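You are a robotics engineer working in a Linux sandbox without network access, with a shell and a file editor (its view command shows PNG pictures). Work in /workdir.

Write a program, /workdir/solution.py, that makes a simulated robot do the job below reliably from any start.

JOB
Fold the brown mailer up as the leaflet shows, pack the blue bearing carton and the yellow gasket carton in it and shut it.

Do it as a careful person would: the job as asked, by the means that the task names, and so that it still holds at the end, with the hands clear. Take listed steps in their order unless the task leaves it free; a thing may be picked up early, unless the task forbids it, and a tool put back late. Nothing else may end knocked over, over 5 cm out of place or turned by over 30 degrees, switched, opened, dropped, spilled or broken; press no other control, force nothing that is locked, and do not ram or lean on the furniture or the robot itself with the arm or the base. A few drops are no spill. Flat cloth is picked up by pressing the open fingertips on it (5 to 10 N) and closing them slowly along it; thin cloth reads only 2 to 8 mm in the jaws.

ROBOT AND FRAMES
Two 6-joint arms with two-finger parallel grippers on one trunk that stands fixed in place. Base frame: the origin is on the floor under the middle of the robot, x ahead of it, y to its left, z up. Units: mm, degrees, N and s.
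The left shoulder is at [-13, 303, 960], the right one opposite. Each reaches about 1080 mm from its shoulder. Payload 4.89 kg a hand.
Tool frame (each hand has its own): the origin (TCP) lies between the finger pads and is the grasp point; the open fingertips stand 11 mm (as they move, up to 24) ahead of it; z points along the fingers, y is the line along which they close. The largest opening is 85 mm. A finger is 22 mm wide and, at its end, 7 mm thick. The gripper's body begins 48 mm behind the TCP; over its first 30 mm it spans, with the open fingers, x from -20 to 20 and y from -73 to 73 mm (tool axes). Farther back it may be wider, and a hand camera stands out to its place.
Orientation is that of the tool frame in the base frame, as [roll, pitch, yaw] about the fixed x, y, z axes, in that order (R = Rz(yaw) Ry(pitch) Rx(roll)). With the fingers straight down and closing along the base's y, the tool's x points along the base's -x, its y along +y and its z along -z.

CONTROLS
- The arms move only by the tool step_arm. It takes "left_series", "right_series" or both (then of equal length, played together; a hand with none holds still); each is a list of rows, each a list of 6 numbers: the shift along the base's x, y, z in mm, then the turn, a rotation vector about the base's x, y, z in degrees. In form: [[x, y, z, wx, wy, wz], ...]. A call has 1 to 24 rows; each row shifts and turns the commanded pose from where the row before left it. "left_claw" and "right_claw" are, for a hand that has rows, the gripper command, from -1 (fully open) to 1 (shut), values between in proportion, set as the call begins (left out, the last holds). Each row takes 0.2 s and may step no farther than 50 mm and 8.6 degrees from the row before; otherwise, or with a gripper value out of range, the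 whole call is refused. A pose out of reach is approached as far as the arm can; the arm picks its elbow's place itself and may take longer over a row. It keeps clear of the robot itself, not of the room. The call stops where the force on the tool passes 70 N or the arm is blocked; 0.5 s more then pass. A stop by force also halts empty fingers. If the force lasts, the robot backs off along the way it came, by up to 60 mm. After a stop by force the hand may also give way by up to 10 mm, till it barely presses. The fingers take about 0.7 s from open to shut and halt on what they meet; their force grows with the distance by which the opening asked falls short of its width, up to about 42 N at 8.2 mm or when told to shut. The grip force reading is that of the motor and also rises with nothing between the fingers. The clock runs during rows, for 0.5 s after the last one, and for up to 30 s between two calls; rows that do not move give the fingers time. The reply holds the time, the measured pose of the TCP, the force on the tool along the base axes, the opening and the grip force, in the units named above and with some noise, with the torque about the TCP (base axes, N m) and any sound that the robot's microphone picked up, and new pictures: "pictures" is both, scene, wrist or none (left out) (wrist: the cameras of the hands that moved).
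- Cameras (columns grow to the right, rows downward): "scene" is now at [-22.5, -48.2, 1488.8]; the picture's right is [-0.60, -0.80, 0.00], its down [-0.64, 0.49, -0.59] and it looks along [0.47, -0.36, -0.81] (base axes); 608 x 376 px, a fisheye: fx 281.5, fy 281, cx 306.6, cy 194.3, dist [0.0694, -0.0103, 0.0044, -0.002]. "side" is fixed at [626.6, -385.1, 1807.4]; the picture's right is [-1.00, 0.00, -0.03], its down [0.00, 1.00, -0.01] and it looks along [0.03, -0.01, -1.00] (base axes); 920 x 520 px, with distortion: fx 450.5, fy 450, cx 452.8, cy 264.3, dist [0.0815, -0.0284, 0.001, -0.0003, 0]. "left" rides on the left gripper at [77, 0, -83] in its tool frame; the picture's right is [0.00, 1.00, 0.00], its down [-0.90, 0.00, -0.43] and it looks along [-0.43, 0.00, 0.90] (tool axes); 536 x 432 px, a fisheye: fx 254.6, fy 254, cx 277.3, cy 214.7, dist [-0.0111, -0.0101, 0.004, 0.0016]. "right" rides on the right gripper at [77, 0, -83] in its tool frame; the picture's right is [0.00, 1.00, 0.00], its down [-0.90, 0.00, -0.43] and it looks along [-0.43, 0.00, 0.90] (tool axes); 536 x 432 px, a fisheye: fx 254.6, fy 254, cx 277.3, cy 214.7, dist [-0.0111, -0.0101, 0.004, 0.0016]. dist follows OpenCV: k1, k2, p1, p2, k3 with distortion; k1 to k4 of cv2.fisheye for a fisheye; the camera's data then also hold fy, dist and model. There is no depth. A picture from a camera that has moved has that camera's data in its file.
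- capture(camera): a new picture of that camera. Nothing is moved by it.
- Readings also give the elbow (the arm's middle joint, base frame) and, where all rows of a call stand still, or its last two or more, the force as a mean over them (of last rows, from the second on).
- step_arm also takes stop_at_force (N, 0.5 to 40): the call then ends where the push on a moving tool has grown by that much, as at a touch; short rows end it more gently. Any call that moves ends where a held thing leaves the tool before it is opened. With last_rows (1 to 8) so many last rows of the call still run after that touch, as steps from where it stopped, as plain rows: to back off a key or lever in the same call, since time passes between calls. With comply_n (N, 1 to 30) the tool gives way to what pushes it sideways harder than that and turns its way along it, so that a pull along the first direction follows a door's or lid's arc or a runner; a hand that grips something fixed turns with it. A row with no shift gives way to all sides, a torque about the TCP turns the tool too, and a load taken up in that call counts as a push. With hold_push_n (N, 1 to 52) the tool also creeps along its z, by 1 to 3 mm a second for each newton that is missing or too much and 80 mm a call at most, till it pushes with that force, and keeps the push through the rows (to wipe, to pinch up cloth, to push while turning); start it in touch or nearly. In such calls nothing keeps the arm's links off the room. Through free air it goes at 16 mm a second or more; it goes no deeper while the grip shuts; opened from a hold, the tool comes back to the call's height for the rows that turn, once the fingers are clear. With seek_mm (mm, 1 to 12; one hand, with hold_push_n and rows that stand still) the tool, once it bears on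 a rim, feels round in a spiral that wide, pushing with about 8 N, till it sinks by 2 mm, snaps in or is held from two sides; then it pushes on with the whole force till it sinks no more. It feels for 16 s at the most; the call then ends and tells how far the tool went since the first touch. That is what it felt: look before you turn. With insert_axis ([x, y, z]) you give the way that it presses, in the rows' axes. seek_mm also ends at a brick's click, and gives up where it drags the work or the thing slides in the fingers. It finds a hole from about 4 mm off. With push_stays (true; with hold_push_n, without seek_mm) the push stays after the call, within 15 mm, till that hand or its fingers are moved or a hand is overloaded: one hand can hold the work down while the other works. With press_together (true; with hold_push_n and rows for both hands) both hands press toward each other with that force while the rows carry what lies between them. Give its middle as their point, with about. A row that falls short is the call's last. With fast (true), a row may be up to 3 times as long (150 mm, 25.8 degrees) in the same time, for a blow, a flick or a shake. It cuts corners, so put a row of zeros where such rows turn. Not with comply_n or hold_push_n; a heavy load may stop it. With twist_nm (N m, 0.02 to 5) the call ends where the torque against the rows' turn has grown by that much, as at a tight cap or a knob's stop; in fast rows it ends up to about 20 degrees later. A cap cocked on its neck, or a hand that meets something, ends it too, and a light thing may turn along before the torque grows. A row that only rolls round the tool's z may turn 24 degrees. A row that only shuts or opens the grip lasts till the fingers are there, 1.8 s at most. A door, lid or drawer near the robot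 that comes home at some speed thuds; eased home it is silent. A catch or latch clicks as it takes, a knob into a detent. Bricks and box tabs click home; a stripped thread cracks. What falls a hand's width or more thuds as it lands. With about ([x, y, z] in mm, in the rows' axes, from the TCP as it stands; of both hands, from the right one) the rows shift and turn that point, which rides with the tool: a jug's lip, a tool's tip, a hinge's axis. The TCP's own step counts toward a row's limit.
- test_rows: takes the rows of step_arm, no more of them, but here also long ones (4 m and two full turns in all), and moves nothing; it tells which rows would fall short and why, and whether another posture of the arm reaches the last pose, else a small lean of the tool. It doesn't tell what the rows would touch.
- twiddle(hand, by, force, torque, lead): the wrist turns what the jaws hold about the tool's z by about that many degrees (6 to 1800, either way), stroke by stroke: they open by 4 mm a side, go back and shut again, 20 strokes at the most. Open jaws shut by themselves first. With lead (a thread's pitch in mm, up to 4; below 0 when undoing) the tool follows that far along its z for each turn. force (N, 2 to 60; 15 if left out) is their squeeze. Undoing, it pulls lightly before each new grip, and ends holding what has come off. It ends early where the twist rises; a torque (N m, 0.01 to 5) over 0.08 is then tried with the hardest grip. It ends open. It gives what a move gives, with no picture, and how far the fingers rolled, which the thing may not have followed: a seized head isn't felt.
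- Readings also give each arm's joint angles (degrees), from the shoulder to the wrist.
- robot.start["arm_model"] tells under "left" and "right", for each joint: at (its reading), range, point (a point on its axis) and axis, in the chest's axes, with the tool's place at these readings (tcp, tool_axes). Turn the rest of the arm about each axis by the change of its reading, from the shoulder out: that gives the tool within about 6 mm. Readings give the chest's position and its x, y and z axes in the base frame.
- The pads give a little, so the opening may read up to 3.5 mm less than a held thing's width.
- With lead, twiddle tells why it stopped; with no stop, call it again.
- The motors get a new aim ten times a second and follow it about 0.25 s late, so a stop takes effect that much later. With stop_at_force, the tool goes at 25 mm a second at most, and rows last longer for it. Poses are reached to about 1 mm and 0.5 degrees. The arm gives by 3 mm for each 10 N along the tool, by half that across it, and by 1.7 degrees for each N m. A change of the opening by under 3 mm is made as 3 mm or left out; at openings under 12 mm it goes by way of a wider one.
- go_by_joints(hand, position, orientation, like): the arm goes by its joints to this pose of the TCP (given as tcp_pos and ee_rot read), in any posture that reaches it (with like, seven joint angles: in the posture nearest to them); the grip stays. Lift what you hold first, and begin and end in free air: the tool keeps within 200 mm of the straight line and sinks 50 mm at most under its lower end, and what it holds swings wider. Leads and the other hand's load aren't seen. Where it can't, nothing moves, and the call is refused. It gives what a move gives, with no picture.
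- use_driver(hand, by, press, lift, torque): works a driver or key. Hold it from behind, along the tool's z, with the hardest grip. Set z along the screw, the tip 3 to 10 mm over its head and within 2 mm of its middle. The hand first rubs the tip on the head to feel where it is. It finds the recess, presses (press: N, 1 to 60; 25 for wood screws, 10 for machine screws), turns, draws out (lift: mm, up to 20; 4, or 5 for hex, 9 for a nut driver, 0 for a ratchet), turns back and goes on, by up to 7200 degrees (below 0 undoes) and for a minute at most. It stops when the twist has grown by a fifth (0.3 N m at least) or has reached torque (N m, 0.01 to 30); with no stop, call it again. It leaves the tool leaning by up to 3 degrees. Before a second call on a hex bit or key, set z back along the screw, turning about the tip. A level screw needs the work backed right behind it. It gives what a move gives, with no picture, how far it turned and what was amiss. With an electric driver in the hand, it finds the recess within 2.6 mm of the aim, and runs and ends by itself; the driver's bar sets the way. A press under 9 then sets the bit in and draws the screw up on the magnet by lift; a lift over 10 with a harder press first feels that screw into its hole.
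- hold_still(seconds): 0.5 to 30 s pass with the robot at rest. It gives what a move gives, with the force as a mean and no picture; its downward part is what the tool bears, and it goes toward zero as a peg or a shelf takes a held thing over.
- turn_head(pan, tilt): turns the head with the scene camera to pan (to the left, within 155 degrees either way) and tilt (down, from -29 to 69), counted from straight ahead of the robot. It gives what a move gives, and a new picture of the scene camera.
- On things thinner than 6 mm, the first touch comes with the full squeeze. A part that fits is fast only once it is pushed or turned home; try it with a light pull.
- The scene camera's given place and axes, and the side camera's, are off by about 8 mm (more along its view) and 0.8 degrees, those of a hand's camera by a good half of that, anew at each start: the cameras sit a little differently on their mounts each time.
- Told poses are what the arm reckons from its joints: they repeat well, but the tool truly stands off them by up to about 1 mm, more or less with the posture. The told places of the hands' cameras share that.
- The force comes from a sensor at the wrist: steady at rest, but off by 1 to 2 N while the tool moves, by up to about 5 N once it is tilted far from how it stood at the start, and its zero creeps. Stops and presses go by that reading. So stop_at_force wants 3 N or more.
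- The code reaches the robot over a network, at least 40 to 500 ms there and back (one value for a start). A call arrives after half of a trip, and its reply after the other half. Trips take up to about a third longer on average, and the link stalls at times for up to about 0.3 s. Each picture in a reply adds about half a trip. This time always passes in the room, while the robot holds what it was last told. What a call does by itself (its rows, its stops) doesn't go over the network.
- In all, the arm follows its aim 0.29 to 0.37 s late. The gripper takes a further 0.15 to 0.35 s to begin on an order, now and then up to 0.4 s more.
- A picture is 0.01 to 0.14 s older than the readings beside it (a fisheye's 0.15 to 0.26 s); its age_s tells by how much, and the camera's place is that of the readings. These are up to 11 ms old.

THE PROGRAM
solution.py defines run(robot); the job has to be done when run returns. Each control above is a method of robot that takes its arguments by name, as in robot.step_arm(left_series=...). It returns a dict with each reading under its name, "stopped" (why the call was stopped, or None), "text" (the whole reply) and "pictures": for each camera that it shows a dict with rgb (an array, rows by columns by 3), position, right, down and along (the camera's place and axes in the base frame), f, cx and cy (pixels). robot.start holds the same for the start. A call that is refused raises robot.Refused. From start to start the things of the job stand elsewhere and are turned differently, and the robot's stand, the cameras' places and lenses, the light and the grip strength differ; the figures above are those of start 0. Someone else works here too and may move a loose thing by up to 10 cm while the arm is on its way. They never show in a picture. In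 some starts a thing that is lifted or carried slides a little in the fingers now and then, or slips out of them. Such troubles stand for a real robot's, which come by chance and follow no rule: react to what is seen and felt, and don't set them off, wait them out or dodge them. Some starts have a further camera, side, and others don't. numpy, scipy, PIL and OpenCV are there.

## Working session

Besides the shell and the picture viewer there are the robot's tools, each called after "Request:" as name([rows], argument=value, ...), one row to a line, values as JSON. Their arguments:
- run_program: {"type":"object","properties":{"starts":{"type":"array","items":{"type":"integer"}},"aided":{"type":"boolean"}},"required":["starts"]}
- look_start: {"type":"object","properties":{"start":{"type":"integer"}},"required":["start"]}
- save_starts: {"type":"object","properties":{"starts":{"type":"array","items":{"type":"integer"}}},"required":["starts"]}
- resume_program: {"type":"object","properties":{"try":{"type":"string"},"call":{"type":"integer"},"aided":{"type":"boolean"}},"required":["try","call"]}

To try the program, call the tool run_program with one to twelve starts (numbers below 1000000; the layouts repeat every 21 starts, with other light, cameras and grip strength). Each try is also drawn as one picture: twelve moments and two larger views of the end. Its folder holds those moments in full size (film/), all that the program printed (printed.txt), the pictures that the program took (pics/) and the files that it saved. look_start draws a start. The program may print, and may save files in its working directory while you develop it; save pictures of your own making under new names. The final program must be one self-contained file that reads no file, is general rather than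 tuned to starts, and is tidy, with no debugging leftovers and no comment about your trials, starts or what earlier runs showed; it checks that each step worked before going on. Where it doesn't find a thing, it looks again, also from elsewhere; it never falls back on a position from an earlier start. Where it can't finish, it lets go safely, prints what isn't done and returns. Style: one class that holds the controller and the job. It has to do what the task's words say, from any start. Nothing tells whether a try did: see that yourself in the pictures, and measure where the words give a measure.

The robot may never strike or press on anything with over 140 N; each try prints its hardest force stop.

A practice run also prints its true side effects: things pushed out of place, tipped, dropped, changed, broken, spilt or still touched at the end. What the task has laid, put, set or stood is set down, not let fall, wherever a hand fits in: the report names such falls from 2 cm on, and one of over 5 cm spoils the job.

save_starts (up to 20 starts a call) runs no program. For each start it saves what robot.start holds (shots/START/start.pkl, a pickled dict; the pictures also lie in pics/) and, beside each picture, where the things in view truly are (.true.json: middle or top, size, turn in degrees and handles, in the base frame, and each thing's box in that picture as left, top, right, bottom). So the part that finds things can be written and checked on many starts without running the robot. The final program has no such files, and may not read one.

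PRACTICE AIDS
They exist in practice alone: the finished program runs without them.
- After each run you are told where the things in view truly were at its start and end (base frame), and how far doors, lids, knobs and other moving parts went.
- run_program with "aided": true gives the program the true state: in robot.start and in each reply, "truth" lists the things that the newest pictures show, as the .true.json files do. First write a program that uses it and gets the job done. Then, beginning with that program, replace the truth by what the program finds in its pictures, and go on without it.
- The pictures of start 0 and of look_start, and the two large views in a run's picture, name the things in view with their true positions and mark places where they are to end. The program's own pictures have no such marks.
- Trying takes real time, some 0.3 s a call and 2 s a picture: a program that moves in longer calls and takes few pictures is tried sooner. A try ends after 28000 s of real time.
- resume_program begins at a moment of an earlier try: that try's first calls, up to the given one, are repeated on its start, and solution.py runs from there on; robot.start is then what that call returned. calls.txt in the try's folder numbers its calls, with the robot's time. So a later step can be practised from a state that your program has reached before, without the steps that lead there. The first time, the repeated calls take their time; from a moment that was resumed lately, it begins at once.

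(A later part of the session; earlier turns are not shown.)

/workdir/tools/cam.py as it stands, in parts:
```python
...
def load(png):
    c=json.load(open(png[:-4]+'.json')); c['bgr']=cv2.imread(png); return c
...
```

```bash
cd /workdir; cat src/d_job.py; cat src/dev.py; cat tmp/e.py; cat tmp/e_full.py; cat tools/mk.sh
```

```text
    # ------------------------------------------------------- sliding the flat blank

    def drag(self, side, steps):
        """Press on an outer side wall with the open fingertips and take the blank through poses (origin, yaw)."""
        def pressing():
            return self.tips((side * 126, 0, 2 * SKIN), tool(-Z, facing * X), 85)

        def strain(facing):
            ends = [self.unwound(RIGHT, self.origin, self.yaw + 90 - 90 * facing) + t for t in (0, steps[-1][1] - self.yaw)]
            return max(abs(bearing - 200) for bearing in ends)

        facing = min((1, -1), key=strain)
        first = pressing()
        self.move(RIGHT, self.swing(RIGHT, first[0] + 60 * Z, self.yaw + 90 - 90 * facing), 85)
        self.move(RIGHT, [self.backed(first, 6)])
        self.move(RIGHT, [], rest=5, hold_push_n=self.DRAG)
        sunk = self.aim[RIGHT][0] - first[0]
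        way = []
        for self.origin, self.yaw in steps:
            place, axes = pressing()
            way.append((place + sunk, axes))
        self.move(RIGHT, way, mm=self.DMM, deg=self.DMM / 3, rest=1, hold_push_n=self.DRAG)
        self.aim[RIGHT] = self.commanded(RIGHT)
        self.lift_off(RIGHT, 70)

    # ------------------------------------------------------------------ folding

    def carry_mailer(self, place, turn):
        """Slide and turn the mailer by the right hand's pinch."""
        start, axes = self.aim[RIGHT]
        goal = np.array([*place, self.top])
        count = int(max(abs(turn) / 8, np.linalg.norm(goal - self.origin) / 20)) + 2
        way = []
        for k in np.arange(1, count + 1) / count:
            spin = turned(Z, k * turn)
            middle = self.origin + k * (goal - self.origin)
            way.append((middle + spin @ (start - self.origin) + 1.5 * (k < 1) * Z, spin @ axes))
        self.move(RIGHT, way, deg=8.3)
        self.origin, self.yaw = goal, self.yaw + turn

    def front_pinch(self, angle):
        """The pose that pinches the front wall while it stands at that angle, leaning to the mailer's left."""
        up = np.array([0, -cos(angle), sin(angle)])
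        return self.tips((-48, -HALF_Y, SKIN) + 38 * up, tool(sin(21) * X - cos(21) * up, -X), 3)

    def bend_front(self, start, end):
        count = int(abs(end - start) // 8) + 2
        self.move(RIGHT, [self.front_pinch(a) for a in np.linspace(start, end, count)[1:]])

    def take_front(self, angle):
        pinch = self.front_pinch(angle)
        clear = self.backed(pinch, 48)
        self.move(RIGHT, self.swing(RIGHT, clear[0] + 170 * Z, self.yaw + 180), 44)
        self.move(RIGHT, [(clear[0] + 90 * Z, clear[1]), clear])
        self.move(RIGHT, [pinch], mm=20)
        return self.grip(RIGHT, 0)

    def raise_front(self):
        self.take_front(14)
        self.bend_front(14, 100)
        self.bend_front(100, 90)
        self.carry_mailer((self.edge + 78, self.work_y), (54 - self.yaw) % 360)
        self.bend_front(90, 48)
        self.grip(RIGHT, 30)
        self.move(RIGHT, [self.backed(self.aim[RIGHT], 48)], mm=20)

    def press_down(self, hand, pose, opening, force):
        """Set the fingertips on the board at `pose` and leave them pressing."""
        self.move(hand, [self.backed(pose, 90), self.backed(pose, 5)], opening)
        self.move(hand, [], rest=7, hold_push_n=force, push_stays=True)
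        self.aim[hand] = self.commanded(hand)

    def back_sweep(self, angle, radius, pitch, x=0):
        """The pose in which the left fingertips bear on the outside of the back wall."""
        point = (x, HALF_Y + radius * cos(angle), SKIN + radius * sin(angle))
        return self.touching(point, (0, sin(angle), -cos(angle)), tool((0, -cos(pitch), -sin(pitch)), Y - Z))

    def raise_back(self):
        press = self.tips((0, -27, 2 * SKIN + 3), tool((0, sin(16), -cos(16)), -Y), 85)
        self.move(RIGHT, [self.shifted(self.aim[RIGHT], (0, 30, 45))])
        self.move(RIGHT, self.swing(RIGHT, press[0] + 120 * Z, self.yaw - 90), 85)
        self.press_down(RIGHT, press, 85, 25)
        under = self.shifted(self.back_sweep(0, 55, 22, -35), (0, 0, -140))
        beside = self.shifted(under, (-168, -12, 0))
        self.move(LEFT, self.swing(LEFT, self.shifted(under, (40, 70, 400))[0], self.yaw + 90), 0)
        self.move(LEFT, [self.shifted(under, (-30, 20, 270)), (beside[0] + 230 * Z, beside[1]), beside, under])
        rising = [(0, 55, 22, -35), (15, 55, 22, -35), (30, 55, 24, -35), (45, 55, 28, -30), (60, 55, 35, -20),
                  (75, 55, 42, -10), (90, 55, 48), (103, 55, 52), (116, 55, 56), (130, 55, 60), (145, 55, 64)]
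        self.move(LEFT, [self.back_sweep(*step) for step in rising], mm=20, rest=1)
        self.note("back 145")
        for angle in (155, 162, 168, 174):
            self.move(LEFT, [self.back_sweep(angle, 55 - (angle - 155) * 0.6, 70)], mm=6, rest=1)
            self.note("back %d" % angle)
        self.move(LEFT, [self.back_sweep(a, 50, min(a / 2 - 5, 70)) for a in range(160, 69, -10)], mm=10)
        self.move(LEFT, [self.shifted(self.back_sweep(60, 50, 28), (0, 130, -20))])
        self.lift_off(RIGHT, 70)
        self.move(RIGHT, [self.shifted(self.aim[RIGHT], (-100, -80, 110))])
        self.park(LEFT)

    def ear_sweep(self, side, end, angle, gap=0):
        """The pose in which the left fingertips bear on the outside of an ear; end is -1 for the front."""
        outward = np.interp(angle, [90, 170], [48, 15])
        endward = np.interp(angle, [-40, 0, 60, 130, 150, 170], [40, 20, 0, 0, -10, -25])
        radius = np.interp(angle, [40, 90, 130, 165], [40, 30, 30, 40])
        axes = tool((-side * np.tan(np.radians(outward)), -end * np.tan(np.radians(endward)), -1), -Y)
        along = np.array([side * cos(angle), -end * sin(angle), 0])
        normal = np.array([side * sin(angle), end * cos(angle), 0])
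        return self.touching((side * EAR_X, end * HALF_Y, 15) + radius * along + gap * normal, normal, axes)

    def fold_ear(self, side, end, start):
        behind = self.ear_sweep(side, end, start, 14)
        self.move(LEFT, [self.shifted(behind, (side * 90, -10 * end, 90)), self.shifted(behind, (side * 45, 0, 15)), behind], 0)
        self.move(LEFT, [self.ear_sweep(side, end, a) for a in [*np.arange(start, 168, 12), 173 + 3 * end + 2]], mm=12, rest=1)
        self.note("ear pressed")
        self.move(LEFT, [self.ear_sweep(side, end, a) for a in (160, 145, 130, 115, 100, 88, 75)], mm=12)
        self.move(LEFT, [self.shifted(self.aim[LEFT], (side * 50, 0, 70))])

    def straddle(self, side, corner, pitch, opening):
        """The pose with the jaws across a side wall and the inner pad's end at `corner` (outward, up)."""
        outward, up = np.asarray(corner) + opening / 2 * np.array([sin(pitch), -cos(pitch)])
        return self.tips((side * outward, 0, up), tool((-side * cos(pitch), 0, -sin(pitch)), -Y), opening)

    def side_sweep(self, side, angle, radius, pitch):
        """The pose in which the upper finger bears on the inner wall, which has turned by `angle` in all."""
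        crease = np.array([HALF_X - RIM * (angle > 180), SKIN + SIDE * (angle >= 90)])
        point = crease + radius * np.array([cos(angle), sin(angle)]) + SKIN * np.array([sin(angle), -cos(angle)])
        by_its_back = np.clip((100 + pitch - angle) / 20, 0, 1)
        return self.straddle(side, point + 7 * by_its_back * np.array([sin(pitch), -cos(pitch)]), pitch, 55)

    def roll_side(self, side):
        under = self.side_sweep(side, -9, 117, 28)
        self.move(LEFT, [self.shifted(under, (side * 30, 0, 130)), self.shifted(under, (side * 30, 0, 0)), under], 55)
        for steps in ([(5, 117, 28), (20, 117, 28), (32, 115, 28), (45, 112, 28)],
                      [(58, 108, 30), (70, 105, 32), (80, 105, 33), (90, 42, 35)],
                      [(105, 42, 40), (120, 42, 45)], [(135, 42, 52), (150, 42, 58)],
                      [(165, 44, 64), (180, 46, 70)], [(190, 42, 76), (200, 44, 82), (212, 50, 90)]):
            self.move(LEFT, [self.side_sweep(side, *step) for step in steps], mm=12, rest=1)
            self.note("roll %d" % steps[-1][0], LEFT)
        for opening, height in ((43, 32), (31, 22), (20, 10), (10, 9)):
            self.move(LEFT, [self.straddle(side, (HALF_X + 2 - opening, height), 90, opening)], mm=6)
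            self.grip(LEFT, opening)
            self.note("squeeze %d" % opening, LEFT)
        self.grip(LEFT, 4)
        self.note("squeezed", LEFT)

    def fold_side(self, side):
        ready = self.tips((side * 210, 0, 240), tool(-Z, -Y))
        self.move(LEFT, self.swing(LEFT, ready[0], self.yaw - 90), 0)
        self.fold_ear(side, -1, 0)
        self.fold_ear(side, 1, -36)
        self.note("ears", LEFT)
        self.roll_side(side)

    def let_go(self, hand, opening=30):
        self.grip(hand, opening)
        self.move(hand, [self.backed(self.aim[hand], 110)])

    def take_side(self, side):
        pinch = self.tips((side * EAR_X, -5, 32), tool(-Z, -Y), 9)
        self.move(RIGHT, self.swing(RIGHT, pinch[0] + 110 * Z, self.yaw - 90), 40)
        self.move(RIGHT, [pinch], mm=25)
        return self.grip(RIGHT, 0)

np.set_printoptions(precision=1, suppress=True, linewidth=200)
class Dev(MailerPacker):
    """aided: places from the truth, and logs"""
    verbose = True
    def __init__(s, robot, edge=635):
        super().__init__(robot); s.top = 740.; s.edge = edge; s.work_y = -120; s.T = {}; s.take(robot.start)
    def take(s, o):
        t = o.get('truth') or []
        if isinstance(t, dict): t = t.get('things', t)
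        for k in t: s.T[k['name']] = k
        s.fresh = {k['name'] for k in t}
    def check_aim(s, hand):
        p, R = s.commanded(hand); q, Q = s.aim[hand]
        a = np.degrees(Rotation.from_matrix(R @ Q.T).magnitude()); d = np.linalg.norm(p - q)
        if (d > 3.5 or a > 3) and not s.pushing: print('  OFF', hand[0], p - q, round(a, 1), s.reading['clock'], np.array(s.reading[hand + '_force']))
        super().check_aim(hand)
    def move(s, hand, way, opening=None, **kw):
        s.pushing = 'hold_push_n' in kw
        r = super().move(hand, way, opening, **kw)
        if r and 'as much as was asked' not in r: print('  STOP', hand, r[:70])
        for k, v in s.reading.items():
            if not k.startswith(('left_', 'right_', 'clock', 'chest', 'head', 'stopped', 'truth', 'text', 'pictures')) and 'joints allow' not in k: print('  KEY', k[:60], str(v)[:100])
        return r
    def note(s, tag, cam='scene', force=False):
        if not (s.verbose or force): return
        s.take(s.robot.capture(camera=cam)); m = s.T.get('brown mailer', {}); Q = turned(Z, s.yaw or 0)
        F = lambda h: ' '.join('%.0f' % v for v in Q.T @ np.array(s.reading[h + '_force']))
        ang = ' '.join('%s=%.0f' % (''.join(w[0] for w in k.split()[2:]), t['now']) for k, t in sorted(s.T.items()) if abs(t.get('now', 0)) > 1.5 and k in s.fresh)
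        print(tag, 't%.0f' % s.reading['clock'], *(['%.0f' % v for v in m['centre']] + ['y%.0f' % m['yaw'], 'T%d' % m['tilt']] if 'brown mailer' in s.fresh else ['-']), ang, '|L', F(LEFT), '%.1f' % s.reading['left_opening'], '|R', F(RIGHT), '%.1f' % s.reading['right_opening'])
    def locate(s, tag='loc', cam='side'):
        if getattr(s.robot, 'dry', 0) is not True:
            s.note(tag, cam, True); m = s.T['brown mailer']
            s.origin = np.array([*m['centre'][:2], s.top]); s.yaw = m['yaw'] if s.yaw is None else s.yaw + wrap(m['yaw'] - s.yaw)
        else: s.robot.report(tag)
    def angle(s, name, default):
        return s.T.get('brown mailer ' + name, {}).get('now', default)
def run(robot):
    x=Dev(robot,635); x.locate('s')
    x.fold_side(1); x.locate('right side')
    x.let_go(RIGHT); x.let_go(LEFT); x.park(LEFT); x.locate('free'); x.note('end')
def run(robot):
    dry=getattr(robot,'dry',0) is True; x=Dev(robot, robot.edge if dry else 635)
    if dry: x.origin=np.array([x.edge+75,-120,740.]); x.yaw=-90; x.verbose=False
    x.locate('s'); x.park(LEFT); x.DRAG=20; x.DMM=12
    x.drag(-1,[(np.array([x.edge+68,-125,740.]),-90)]); x.locate('drag')
    x.raise_front(); x.locate('front')
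    x.raise_back(); x.locate('back')
    if x.angle('back wall',90)<75: return
    a=x.angle('front wall',50); x.take_front(a); x.bend_front(a,91); x.locate('took')
    x.carry_mailer((x.edge+80,x.work_y),150-x.yaw); x.locate('turned')
    x.fold_side(1); x.locate('right side')
    x.let_go(RIGHT); x.let_go(LEFT); x.park(LEFT); x.locate('free')
    if dry:
        x.take_side(1); x.carry_mailer((x.edge+80,x.work_y),180); x.locate('turned')
        x.fold_side(-1); x.locate('left side')
#!/bin/sh
cd /workdir; cat src/a_head.py src/b_motion.py src/c_vision.py src/d_job.py src/dev.py tmp/e.py > solution.py
```

Request:
resume_program(try="runs/030_start4", call=99, aided=true)

```text
start 4: the program ran to its end; ended at 275 s after 49 calls; force stops 1, the hardest at 94 N; side effects: spares box right side is still touched; spares box right roll is still touched; spares box right inner is still touched; spares box front is still touched; spares box left inner is still touched; picture: runs/031_start4/film.png
truly, at the start (base frame, mm): brown mailer middle [789.0, -264.0, 741.0], turned -86.0 degrees; blue bearing carton middle [809.0, 65.0, 749.0], turned 123.0 degrees; brown mailer inside top [793.0, -263.0, 743.0], turned -86.0 degrees; yellow gasket carton middle [760.0, -614.0, 750.0], turned 70.0 degrees; brown mailer left inner wall middle [777.0, -70.0, 741.0], turned to 0.0 degrees (shut 90.0, open 0.0); brown mailer left front ear middle [695.0, -154.0, 741.0], turned to -0.0 degrees (shut 90.0, open 0.0); brown mailer left wall top middle [779.0, -104.0, 741.0], turned to 0.0 degrees (shut 90.0, open 0.0); brown mailer left outer wall middle [781.0, -139.0, 741.0], turned to -0.0 degrees (shut 90.0, open 0.0); brown mailer right front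 ear middle [710.0, -384.0, 741.0], turned to -0.0 degrees (shut 90.0, open 0.0); brown mailer front wall middle [701.0, -269.0, 741.0], turned to 0.0 degrees (shut 90.0, open 0.0); brown mailer left back ear middle [868.0, -143.0, 741.0], turned to 0.0 degrees (shut 90.0, open 0.0); brown mailer right inner wall middle [801.0, -457.0, 741.0], turned to 0.0 degrees (shut 90.0, open 0.0); brown mailer right wall top middle [799.0, -423.0, 741.0], turned to 0.0 degrees (shut 90.0, open 0.0); brown mailer right outer wall middle [797.0, -388.0, 741.0], turned to -0.0 degrees (shut 90.0, open 0.0)
truly, at the end (base frame, mm): brown mailer middle [638.0, -8.0, 975.0], turned 136.0 degrees; blue bearing carton middle [800.0, 235.0, 749.0], turned 90.0 degrees; brown mailer inside top [635.0, -10.0, 977.0], turned 136.0 degrees; yellow gasket carton middle [760.0, -614.0, 750.0], turned 70.0 degrees; brown mailer right front ear middle [603.0, 86.0, 1001.0], turned to 90.0 degrees (shut 90.0, open 0.0); brown mailer right wall top middle [582.0, 64.0, 1038.0], turned to 51.4 degrees (shut 90.0, open 0.0); brown mailer right inner wall middle [582.0, 56.0, 1010.0], turned to 123.5 degrees (shut 90.0, open 0.0); brown mailer right outer wall middle [575.0, 61.0, 1006.0], turned to 90.4 degrees (shut 90.0, open 0.0); brown mailer left inner wall middle [763.0, -142.0, 930.0], turned to -1.3 degrees (shut 90.0, open 0.0); brown mailer left wall top middle [744.0, -118.0, 947.0], turned to -2.3 degrees (shut 90.0, open 0.0); brown mailer front wall middle [684.0, 40.0, 993.0], turned to 80.2 degrees (shut 90.0, open 0.0); brown mailer left outer wall middle [724.0, -95.0, 962.0], turned to -25.7 degrees (shut 90.0, open 0.0); brown mailer left front ear middle [766.0, -40.0,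 992.0], turned to 0.2 degrees (shut 90.0, open 0.0); brown mailer back wall middle [600.0, -47.0, 1017.0], turned to 80.5 degrees (shut 90.0, open 0.0); brown mailer right lid wing middle [504.0, 5.0, 1095.0], turned to 0.5 degrees (shut 90.0, open 0.0); brown mailer lid middle [579.0, -68.0, 1094.0], turned to -35.4 degrees (shut 90.0, open 0.0)
truly, parts that move: brown mailer left inner wall turns from 90 (shut) to 0 (open) degrees: 0 at the start, -4 to 1.2 on the way, -1.3 at the end; brown mailer left front ear turns from 90 (shut) to 0 (open) degrees: -0 at the start, -0 to 5.4 on the way, 0.2 at the end; brown mailer left wall top turns from 90 (shut) to 0 (open) degrees: 0 at the start, -4 to 1.1 on the way, -2.3 at the end; brown mailer left outer wall turns from 90 (shut) to 0 (open) degrees: -0 at the start, -25.7 to 0.5 on the way, -25.7 at the end; brown mailer right front ear turns from 90 (shut) to 0 (open) degrees: -0 at the start, -0 to 169.8 on the way, 90 at the end; brown mailer front wall turns from 90 (shut) to 0 (open) degrees: 0 at the start, 0 to 90.5 on the way, 80.2 at the end; brown mailer left back ear turns from 90 (shut) to 0 (open) degrees: 0 at the start, -68.1 to 0.5 on the way, -33.4 at the end; brown mailer right inner wall turns from 90 (shut) to 0 (open) degrees: 0 at the start, 0 to 123.5 on the way, 123.5 at the end
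s t189 715 -122 742 y150 T0 bw=80 fw=90 lbe=-35 l=-36 rbe=-35 |L -0 0 -1 0.0 |R -1 0 4 3.3
ear pressed t203 716 -122 742 y150 T0 bw=80 fw=90 lbe=-35 rbe=-35 rfe=170 |L 0 2 -2 0.0 |R -0 -1 4 3.3
ear pressed t216 715 -124 742 y151 T0 bw=80 fw=90 l=-35 rbe=172 rfe=92 |L 1 -2 -1 0.0 |R 0 1 4 3.3
ears t221 716 -122 742 y150 T0 bw=80 fw=90 lbe=-34 rbe=93 rfe=92 |L 1 1 -2 0.0 |R -1 -1 3 3.3
roll 45 t228 716 -121 742 y150 T0 bw=80 fw=90 lbe=-33 rbe=93 rfe=92 riw=8 row=39 rwt=8 |L 2 1 -3 55.1 |R -0 -1 4 3.3
roll 90 t231 716 -122 742 y150 T0 bw=80 fw=90 lbe=-33 rbe=93 rfe=92 riw=5 row=86 rwt=6 |L 2 1 -2 55.1 |R -0 -1 3 3.3
roll 120 t233 716 -122 742 y150 T0 bw=80 fw=90 lbe=-33 rbe=93 rfe=92 riw=12 row=90 rwt=17 |L 4 1 -1 55.1 |R -1 -1 3 3.3
roll 150 t235 716 -122 742 y150 T0 bw=80 fw=90 l=-35 rbe=93 rfe=92 riw=12 row=90 rwt=48 |L 3 0 -0 55.4 |R -2 -1 3 2.6
roll 180 t237 716 -122 741 y150 T0 bw=80 fw=90 l=-35 rbe=94 rfe=92 riw=23 row=90 rwt=70 |L 1 -0 2 55.4 |R -1 -1 3 2.6
roll 212 t239 716 -122 741 y150 T0 bw=81 fw=90 l=-35 rbe=95 rfe=92 riw=47 row=90 rwt=75 |L 0 -1 1 55.1 |R -0 -1 3 2.6
squeeze 43 t243 716 -122 741 y150 T0 bw=81 fw=90 l=-35 rbe=91 rfe=92 riw=60 row=89 rwt=76 |L 0 -0 1 43.9 |R -0 -1 3 2.6
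squeeze 31 t248 715 -121 741 y150 T0 bw=82 fw=90 l=-35 rbe=90 rfe=92 riw=78 row=89 rwt=76 |L 1 -1 -0 31.7 |R 1 -1 3 3.3
squeeze 20 t252 715 -121 742 y150 T0 bw=82 fw=90 lbe=-33 rbe=89 rfe=90 riw=93 row=89 rwt=76 |L 0 -0 -1 20.5 |R 0 -1 3 3.3
squeeze 10 t256 715 -121 741 y150 T0 bw=82 fw=90 lbe=-33 rbe=90 rfe=90 riw=111 row=90 rwt=69 |L 1 -0 2 9.2 |R -0 -1 4 3.3
squeezed t259 715 -121 741 y150 T0 bw=82 fw=90 lbe=-33 rbe=90 rfe=90 riw=111 row=90 rwt=69 |L 0 -1 2 9.2 |R -0 -1 4 3.3
right side t259 715 -121 741 y150 T0 bw=82 fw=90 lbe=-33 rbe=90 rfe=90 riw=111 row=90 rwt=69 |L 0 -1 2 9.2 |R -0 -1 4 3.3
  STOP left stopped in row 9 (left hand): the force on the tool passed its limit a
  KEY stops so far 1, the hardest at 94 N
free t274 637 -9 974 y136 T11 bw=80 fw=80 low=-25 lwt=-2 rbe=90 rfe=90 riw=123 row=90 rwt=51 |L 3 4 1 44.6 |R -3 -3 -3 29.0
end t274 638 -8 975 y136 T11 bw=80 fw=80 low=-26 lwt=-2 rbe=90 rfe=90 riw=124 row=90 rwt=51 |L 2 4 1 44.6 |R -2 -4 -3 29.0
```

View /workdir/runs/031_start4/film.png

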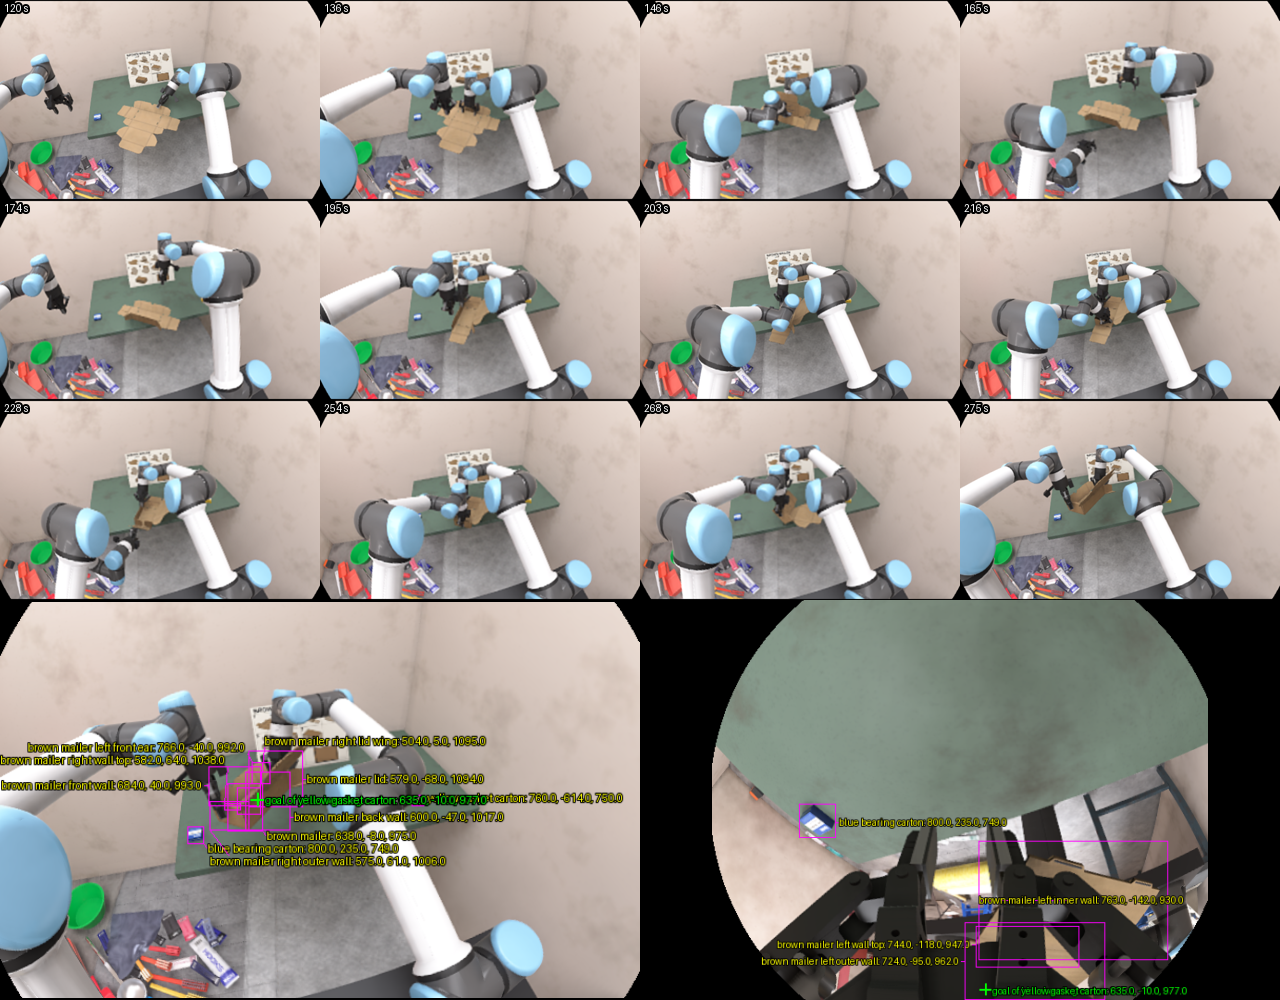

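```bash
cd /workdir; ls runs/031_start4 runs/031_start4/pics; cat runs/031_start4/calls.txt | tail -52 | cut -c1-150
```

```text
runs/031_start4:
calls.txt
film
film.png
pics
printed.txt
solution.py

runs/031_start4/pics:
128_side.json
128_side.png
129_side.json
129_side.png
134_scene.json
134_scene.png
140_scene.json
140_scene.png
143_left.json
143_left.png
146_left.json
146_left.png
149_left.json
149_left.png
151_left.json
151_left.png
153_left.json
153_left.png
155_left.json
155_left.png
157_left.json
157_left.png
161_left.json
161_left.png
164_left.json
164_left.png
167_left.json
167_left.png
171_left.json
171_left.png
173_left.json
173_left.png
174_side.json
174_side.png
182_side.json
182_side.png
183_scene.json
183_scene.png
97 184.9 s capture
98 188.9 s step_arm
99 189.4 s capture
100 189.8 s capture
101 194.6 s step_arm
102 197.7 s step_arm
103 202.7 s step_arm
104 203.1 s capture
105 206.4 s step_arm
106 207.7 s step_arm
107 210.3 s step_arm
108 216.1 s step_arm
109 216.4 s capture
110 219.7 s step_arm
111 221.1 s step_arm
112 221.4 s capture
113 223.9 s step_arm
114 227.5 s step_arm
115 227.8 s capture
116 230.9 s step_arm
117 231.3 s capture
118 233.0 s step_arm
119 233.4 s capture
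120 235.1 s step_arm
121 235.4 s capture
122 237.1 s step_arm
123 237.5 s capture
124 239.4 s step_arm
125 239.7 s capture
126 241.1 s step_arm
127 243.4 s step_arm
128 243.8 s capture
129 245.3 s step_arm
130 247.7 s step_arm
131 248.0 s capture
132 249.8 s step_arm
133 252.1 s step_arm
134 252.4 s capture
135 253.8 s step_arm
136 256.3 s step_arm
137 256.7 s capture
138 259.2 s step_arm
139 259.6 s capture
140 260.1 s capture
141 262.9 s step_arm
142 264.4 s step_arm
143 266.8 s step_arm
144 268.3 s step_arm
145 271.4 s step_arm
146 274.0 s step_arm
147 274.3 s capture
148 274.8 s capture
```

```bash
cd /workdir; P=runs/031_start4/pics; python3 tools/m.py tmp/m.png 400 $P/157_left.png $P/161_left.png $P/164_left.png $P/167_left.png $P/171_left.png $P/173_left.png; cat tools/m.py; ls runs/031_start4/film
```

```text
import sys,cv2,glob,numpy as np
# m.py out scale file[:x0,y0,x1,y1] ...
out=sys.argv[1]; H=int(sys.argv[2]); ims=[]
for a in sys.argv[3:]:
    f,_,r=a.partition(':'); im=cv2.imread(sorted(glob.glob(f))[-1])
    if r: x0,y0,x1,y1=map(int,r.split(',')); im=im[y0:y1,x0:x1]
    ims.append(cv2.resize(im,(int(im.shape[1]*H/im.shape[0]),H),interpolation=cv2.INTER_CUBIC))
rows=[[]]
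for im in ims:
    if rows[-1] and sum(i.shape[1] for i in rows[-1])+im.shape[1]>1500: rows.append([])
    rows[-1].append(im)
rows=[np.hstack(r) for r in rows]; W=max(r.shape[1] for r in rows)
cv2.imwrite(out,np.vstack([np.pad(r,((0,0),(0,W-r.shape[1]),(0,0))) for r in rows]))
00_120s.png
01_136s.png
02_146s.png
03_165s.png
04_174s.png
05_195s.png
06_203s.png
07_216s.png
08_228s.png
09_254s.png
10_268s.png
11_275s.png
```

View /workdir/tmp/m.png

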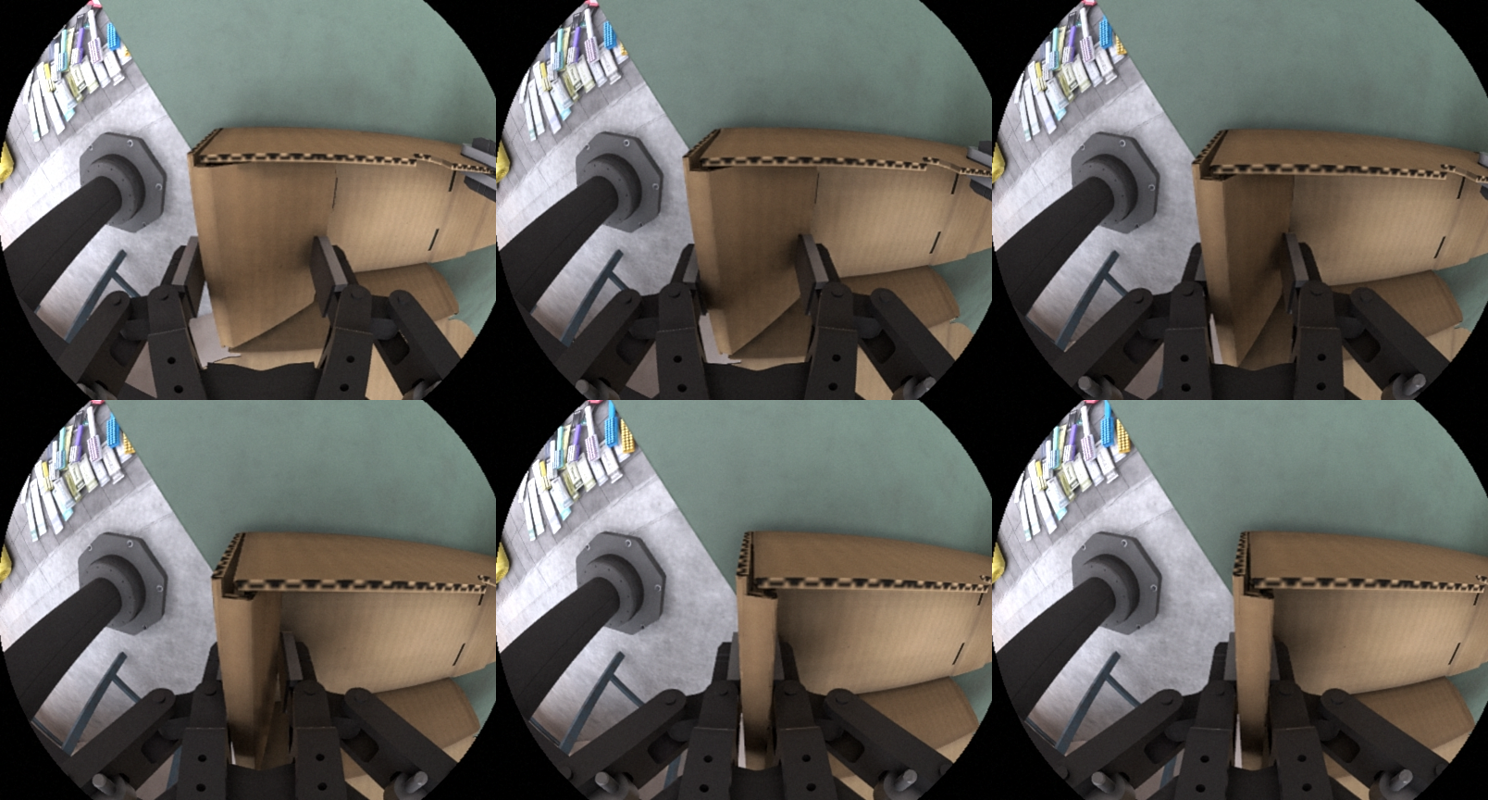

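```bash
cd /workdir; P=runs/031_start4; python3 tools/m.py tmp/m.png 480 $P/film/10_268s.png:200,100,450,300 $P/film/11_275s.png:200,80,450,280 $P/pics/182_side.png:330,250,630,500 $P/pics/174_side.png:330,250,630,500; cat $P/printed.txt | tail -5; python3 -c "
import json;d=json.load(open('$P/pics/173_left.json'));print(d)"
```

```text
right side t259 715 -121 741 y150 T0 bw=82 fw=90 lbe=-33 rbe=90 rfe=90 riw=111 row=90 rwt=69 |L 0 -1 2 9.2 |R -0 -1 4 3.3
  STOP left stopped in row 9 (left hand): the force on the tool passed its limit a
  KEY stops so far 1, the hardest at 94 N
free t274 637 -9 974 y136 T11 bw=80 fw=80 low=-25 lwt=-2 rbe=90 rfe=90 riw=123 row=90 rwt=51 |L 3 4 1 44.6 |R -3 -3 -3 29.0
end t274 638 -8 975 y136 T11 bw=80 fw=80 low=-26 lwt=-2 rbe=90 rfe=90 riw=124 row=90 rwt=51 |L 2 4 1 44.6 |R -2 -4 -3 29.0
{'position': [675.5, -11.2, 856.5], 'right': [0.8639, -0.5037, -0.0031], 'down': [-0.454, -0.7812, 0.4284], 'along': [-0.2181, -0.3686, -0.9036], 'f': 254.6, 'cx': 277.3, 'cy': 214.7, 'fy': 254.0, 'dist': [-0.0111, -0.0101, 0.004, 0.0016], 'model': 'fisheye', 'age_s': 0.162}
```

View /workdir/tmp/m.png

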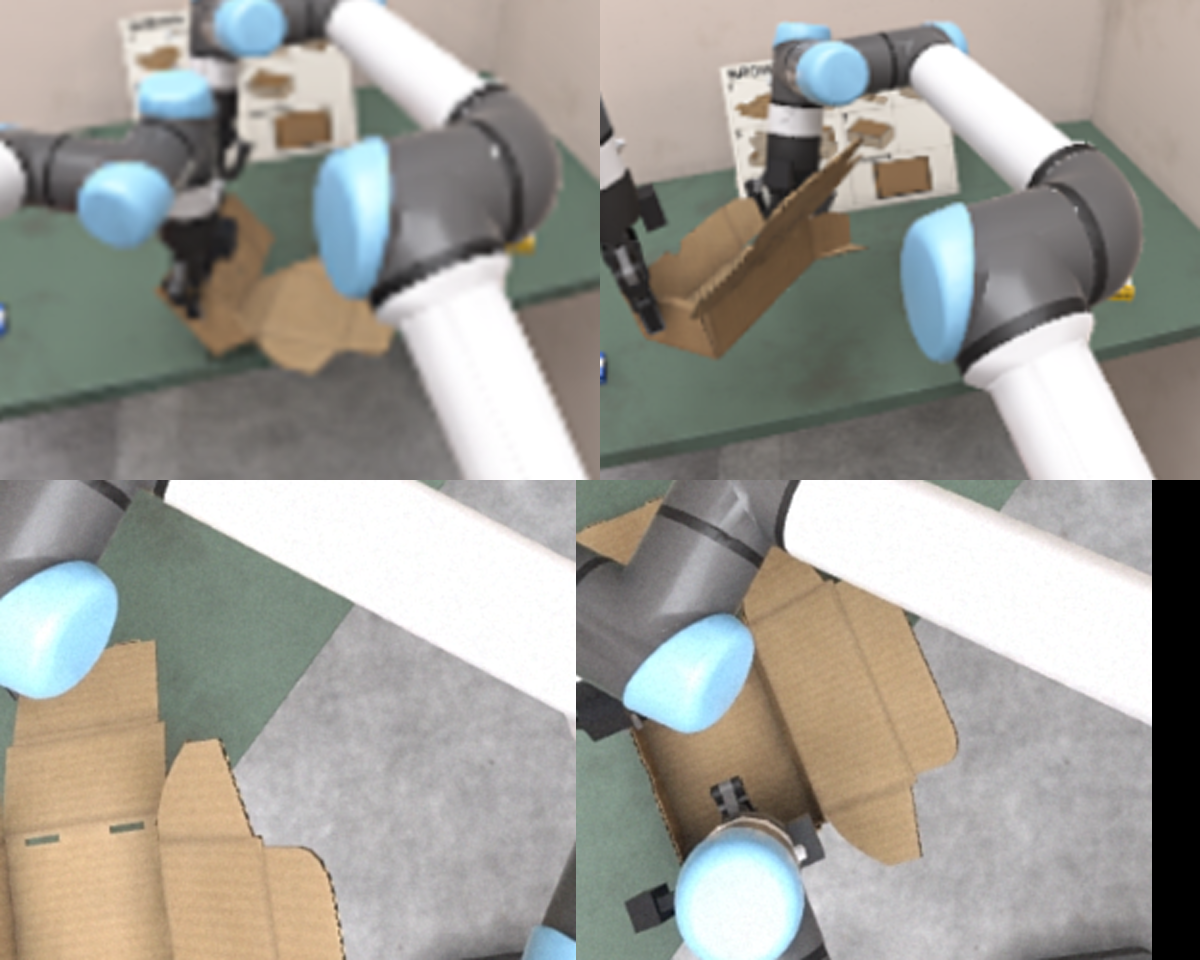

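```bash
cd /workdir; tail -22 runs/024*/printed.txt | cut -c1-220; ls runs; python3 - <<'E'
import json,glob
f=sorted(glob.glob('shots/4/**/*.true.json',recursive=True))
d=json.load(open(f[-1])); 
t=d if isinstance(d,list) else d.get('things')
for k in t:
    if 'right inner' in k['name'] or 'right wall top' in k['name'] or 'right outer' in k['name'] or 'right back ear' in k['name'] or k['name']=='brown mailer' or 'tuck' in k['name']: print(k)
E
```

```text
  OFF left 8.2 0.4 248.6 [30.4, 49.5, 0.0, 69.2, 119.1, 90.1, -89.4]
roll 212 t249 717 -121 742 y150 T0 bw=29 fw=90 l=88 rbe=-3 rfe=90 riw=12 rlw=-6 row=90 rwt=99 |L -0 -0 1 55.1 |R -0 -2 0 3.3
  OFF left 8.1 0.6 250.3 [30.5, 49.4, 0.0, 70.2, 120.2, 90.1, -89.4]
  OFF left 7.8 0.8 252.6 [30.5, 49.4, 0.0, 70.3, 120.4, 90.1, -89.8]
squeeze 43 t253 716 -120 742 y150 T0 bw=29 fw=90 l=88 rbe=-3 rfe=90 riw=24 rlw=-6 row=90 rwt=100 |L -1 -1 1 43.9 |R 2 -1 2 3.3
  OFF left 7.9 0.8 254.5 [30.5, 49.1, 0.0, 72.0, 121.8, 90.1, -89.9]
  OFF left 7.5 0.4 256.9 [30.4, 49.4, 0.0, 71.5, 121.2, 90.0, -89.9]
squeeze 31 t257 716 -120 742 y150 T0 bw=29 fw=90 l=88 rbe=-3 rfe=90 riw=45 rlw=-6 row=90 rwt=99 |L -2 -0 -0 31.7 |R 3 -1 2 3.3
  OFF left 8.0 0.4 258.7 [30.4, 48.9, 0.0, 72.9, 122.1, 90.0, -89.8]
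  OFF left 7.9 0.5 261.1 [30.5, 48.9, 0.0, 73.0, 122.3, 90.0, -89.8]
squeeze 20 t261 716 -120 742 y150 T0 bw=29 fw=90 l=88 rbe=-3 rfe=90 riw=63 rlw=-6 row=89 rwt=98 |L -3 -1 -0 21.4 |R 3 -1 1 3.3
  OFF left 8.8 0.9 262.7 [30.4, 48.3, 0.0, 74.2, 123.3, 90.0, -90.0]
  OFF left 9.1 1.1 265.1 [30.5, 48.1, 0.0, 74.5, 123.7, 90.3, -89.6]
squeeze 10 t265 714 -119 742 y149 T1 bw=29 fw=90 l=88 rbe=-3 rfe=90 riw=71 rlw=-6 row=89 rwt=92 |L -7 -1 -0 20.8 |R 7 0 4 3.3
  OFF left 9.3 1.2 267.6 [30.5, 48.1, 0.0, 74.5, 123.7, 90.4, -89.6]
squeezed t268 714 -119 742 y149 T1 bw=29 fw=90 l=88 rbe=-3 rfe=90 riw=73 rlw=-6 row=89 rwt=90 |L -6 -1 0 20.1 |R 7 -0 3 3.3
right side t268 714 -119 742 y149 T1 bw=29 fw=90 l=88 rbe=-3 rfe=90 riw=74 rlw=-6 row=89 rwt=90 |L -6 -1 0 20.1 |R 7 -0 3 3.3
  OFF left 8.0 0.5 276.2 [30.6, 48.2, 0.0, 74.2, 122.9, 90.3, -89.5]
  OFF left 8.1 0.6 277.7 [30.5, 41.2, 0.0, 69.3, 110.9, 90.3, -89.6]
  OFF left 7.5 0.5 279.3 [30.5, 37.4, 0.0, 59.7, 97.5, 90.3, -89.6]
  OFF left 7.7 0.3 283.4 [-4.8, 6.0, 0.0, 97.7, 103.7, 90.2, -5.1]
free t283 719 -98 741 y118 T0 bw=29 fw=52 llw=-9 l=79 rfe=87 riw=47 tf=-49 |L -0 -0 -1 30.0 |R 0 -1 0 30.0
003_start0
004_start4
005_start9
006_start9
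007_start9
008_start9
009_start9
010_start4
011_start4
012_start4
013_start4
014_start17
015_start4
016_start4
017_start4
018_start4
019_start4
020_start4
021_start4
022_start4
023_start4
024_start4
025_start4
026_start4
027_start4
028_start4
029_start4
030_start4
031_start4
{'name': 'brown mailer', 'centre': [789.0, -264.0, 741.0], 'size': [186.0, 113.0, 3.0], 'yaw': -86.0, 'tilt': 0, 'foot_top_z': [740.0, 743.0], 'box': [363, 234, 478, 360]}
{'name': 'brown mailer right inner wall', 'centre': [801.0, -457.0, 741.0], 'handles': [[803.0, -481.0, 741.0]], 'moves': 'turns', 'axis': [-1.0, -0.06, 0.0], 'pivot': [799.0, -426.0, 741.0], 'now': 0.0, 'shut_open': [90.0, 0.0], 'box': [447, 177, 515, 235]}
{'name': 'brown mailer right wall top', 'centre': [799.0, -423.0, 741.0], 'moves': 'turns', 'axis': [-1.0, -0.06, 0.0], 'pivot': [799.0, -420.0, 741.0], 'now': 0.0, 'shut_open': [90.0, 0.0], 'box': [446, 204, 498, 238]}
{'name': 'brown mailer right outer wall', 'centre': [797.0, -388.0, 741.0], 'moves': 'turns', 'axis': [-1.0, -0.06, 0.0], 'pivot': [795.0, -357.0, 741.0], 'now': -0.0, 'shut_open': [90.0, 0.0], 'box': [425, 205, 498, 269]}
```

```bash
cd /workdir; for r in 027 028 029 030; do echo == $r; grep -E "^back|STOP" runs/$r*/printed.txt | cut -c1-200; done; cat runs/030*/calls.txt | sed -n 1,40p | tr '\n' ';'
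```

```text
== 027
== 028
== 029
back 0 t144 711 -122 741 y55 T0 bw=24 fw=46 l=10 |L -2 2 -5 0.0 |R -4 2 25 86.1
back 30 t146 711 -122 741 y55 T0 bw=34 fw=46 l=10 |L -2 2 -5 0.0 |R -4 1 25 86.1
back 60 t148 711 -122 742 y54 T1 bw=58 fw=46 |L -4 4 -6 0.0 |R -3 1 25 86.1
back 90 t150 711 -122 741 y54 T0 bw=89 fw=46 |L -2 4 -2 0.0 |R -3 1 24 86.1
back 116 t152 711 -122 741 y54 T0 bw=113 fw=46 l=-10 |L 0 9 -1 0.0 |R -2 0 24 86.1
back 130 t154 711 -122 741 y54 T0 bw=125 fw=46 l=-31 |L -1 12 4 0.0 |R -1 -1 24 86.1
back 140 t161 792 -179 741 y55 T0 bw=76 l=-10 |L 0 1 -1 0.0 |R 1 1 -0 85.1
back 150 t163 804 -187 742 y55 T0 bw=76 l=-9 |L -0 1 -1 0.0 |R 1 1 -0 85.1
back 158 t165 813 -193 742 y55 T0 bw=76 l=-9 |L -0 1 -1 0.0 |R 1 1 -0 85.1
back 164 t167 823 -200 742 y55 T0 bw=76 l=-9 |L 0 0 -1 0.0 |R 1 1 -0 85.1
back 170 t169 831 -205 742 y55 T0 bw=77 l=-9 |L 0 1 -1 0.0 |R 1 1 -0 85.1
back t181 831 -205 741 y55 T0 bw=60 fw=46 l=-10 |L 0 0 -1 0.0 |R 1 1 0 85.1
== 030
back 145 t146 711 -122 741 y55 T0 bw=139 fw=46 lbe=-8 l=-42 rbe=-8 |L -2 14 6 0.0 |R -0 -3 24 86.1
back 155 t148 713 -123 741 y54 T0 bw=147 fw=46 lbe=-28 l=-56 rbe=-28 |L -0 18 9 0.0 |R -1 -7 23 86.1
back 162 t150 714 -124 741 y54 T0 bw=153 fw=46 lbe=-50 l=-63 rbe=-50 |L -1 24 10 0.0 |R 0 -12 22 86.1
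back 168 t152 714 -124 741 y54 T0 bw=157 fw=46 lbe=-63 l=-67 rbe=-63 tf=2 |L 1 28 11 0.0 |R -1 -14 22 86.1
back 174 t154 714 -124 741 y54 T0 bw=158 fw=46 lbe=-68 l=-69 rbe=-68 tf=2 |L 1 22 16 0.0 |R -1 -14 22 86.1
back t170 714 -124 741 y54 T0 bw=86 fw=46 lbe=-35 l=-36 |L 0 0 -0 0.0 |R 1 0 0 85.1
1 2.7 s step_arm;2 5.3 s step_arm;3 8.0 s step_arm;4 9.4 s step_arm;5 11.5 s step_arm;6 13.3 s step_arm;7 15.8 s step_arm;8 16.1 s capture;9 19.9 s step_arm;10 21.6 s step_arm;11 23.0 s step_arm;12 25.3 s step_arm;13 26.7 s step_arm;14 27.1 s capture;15 33.0 s step_arm;16 34.2 s step_arm;17 35.9 s step_arm;18 37.3 s step_arm;19 39.5 s step_arm;20 40.8 s step_arm;21 41.1 s capture;22 42.9 s step_arm;23 44.6 s step_arm;24 46.0 s step_arm;25 47.3 s step_arm;26 48.7 s step_arm;27 49.0 s capture;28 50.7 s step_arm;29 52.5 s step_arm;30 53.9 s step_arm;31 55.1 s step_arm;32 56.4 s step_arm;33 56.8 s capture;34 58.5 s step_arm;35 60.2 s step_arm;36 61.7 s step_arm;37 62.9 s step_arm;38 64.2 s step_arm;39 64.5 s capture;40 66.3 s step_arm;
```

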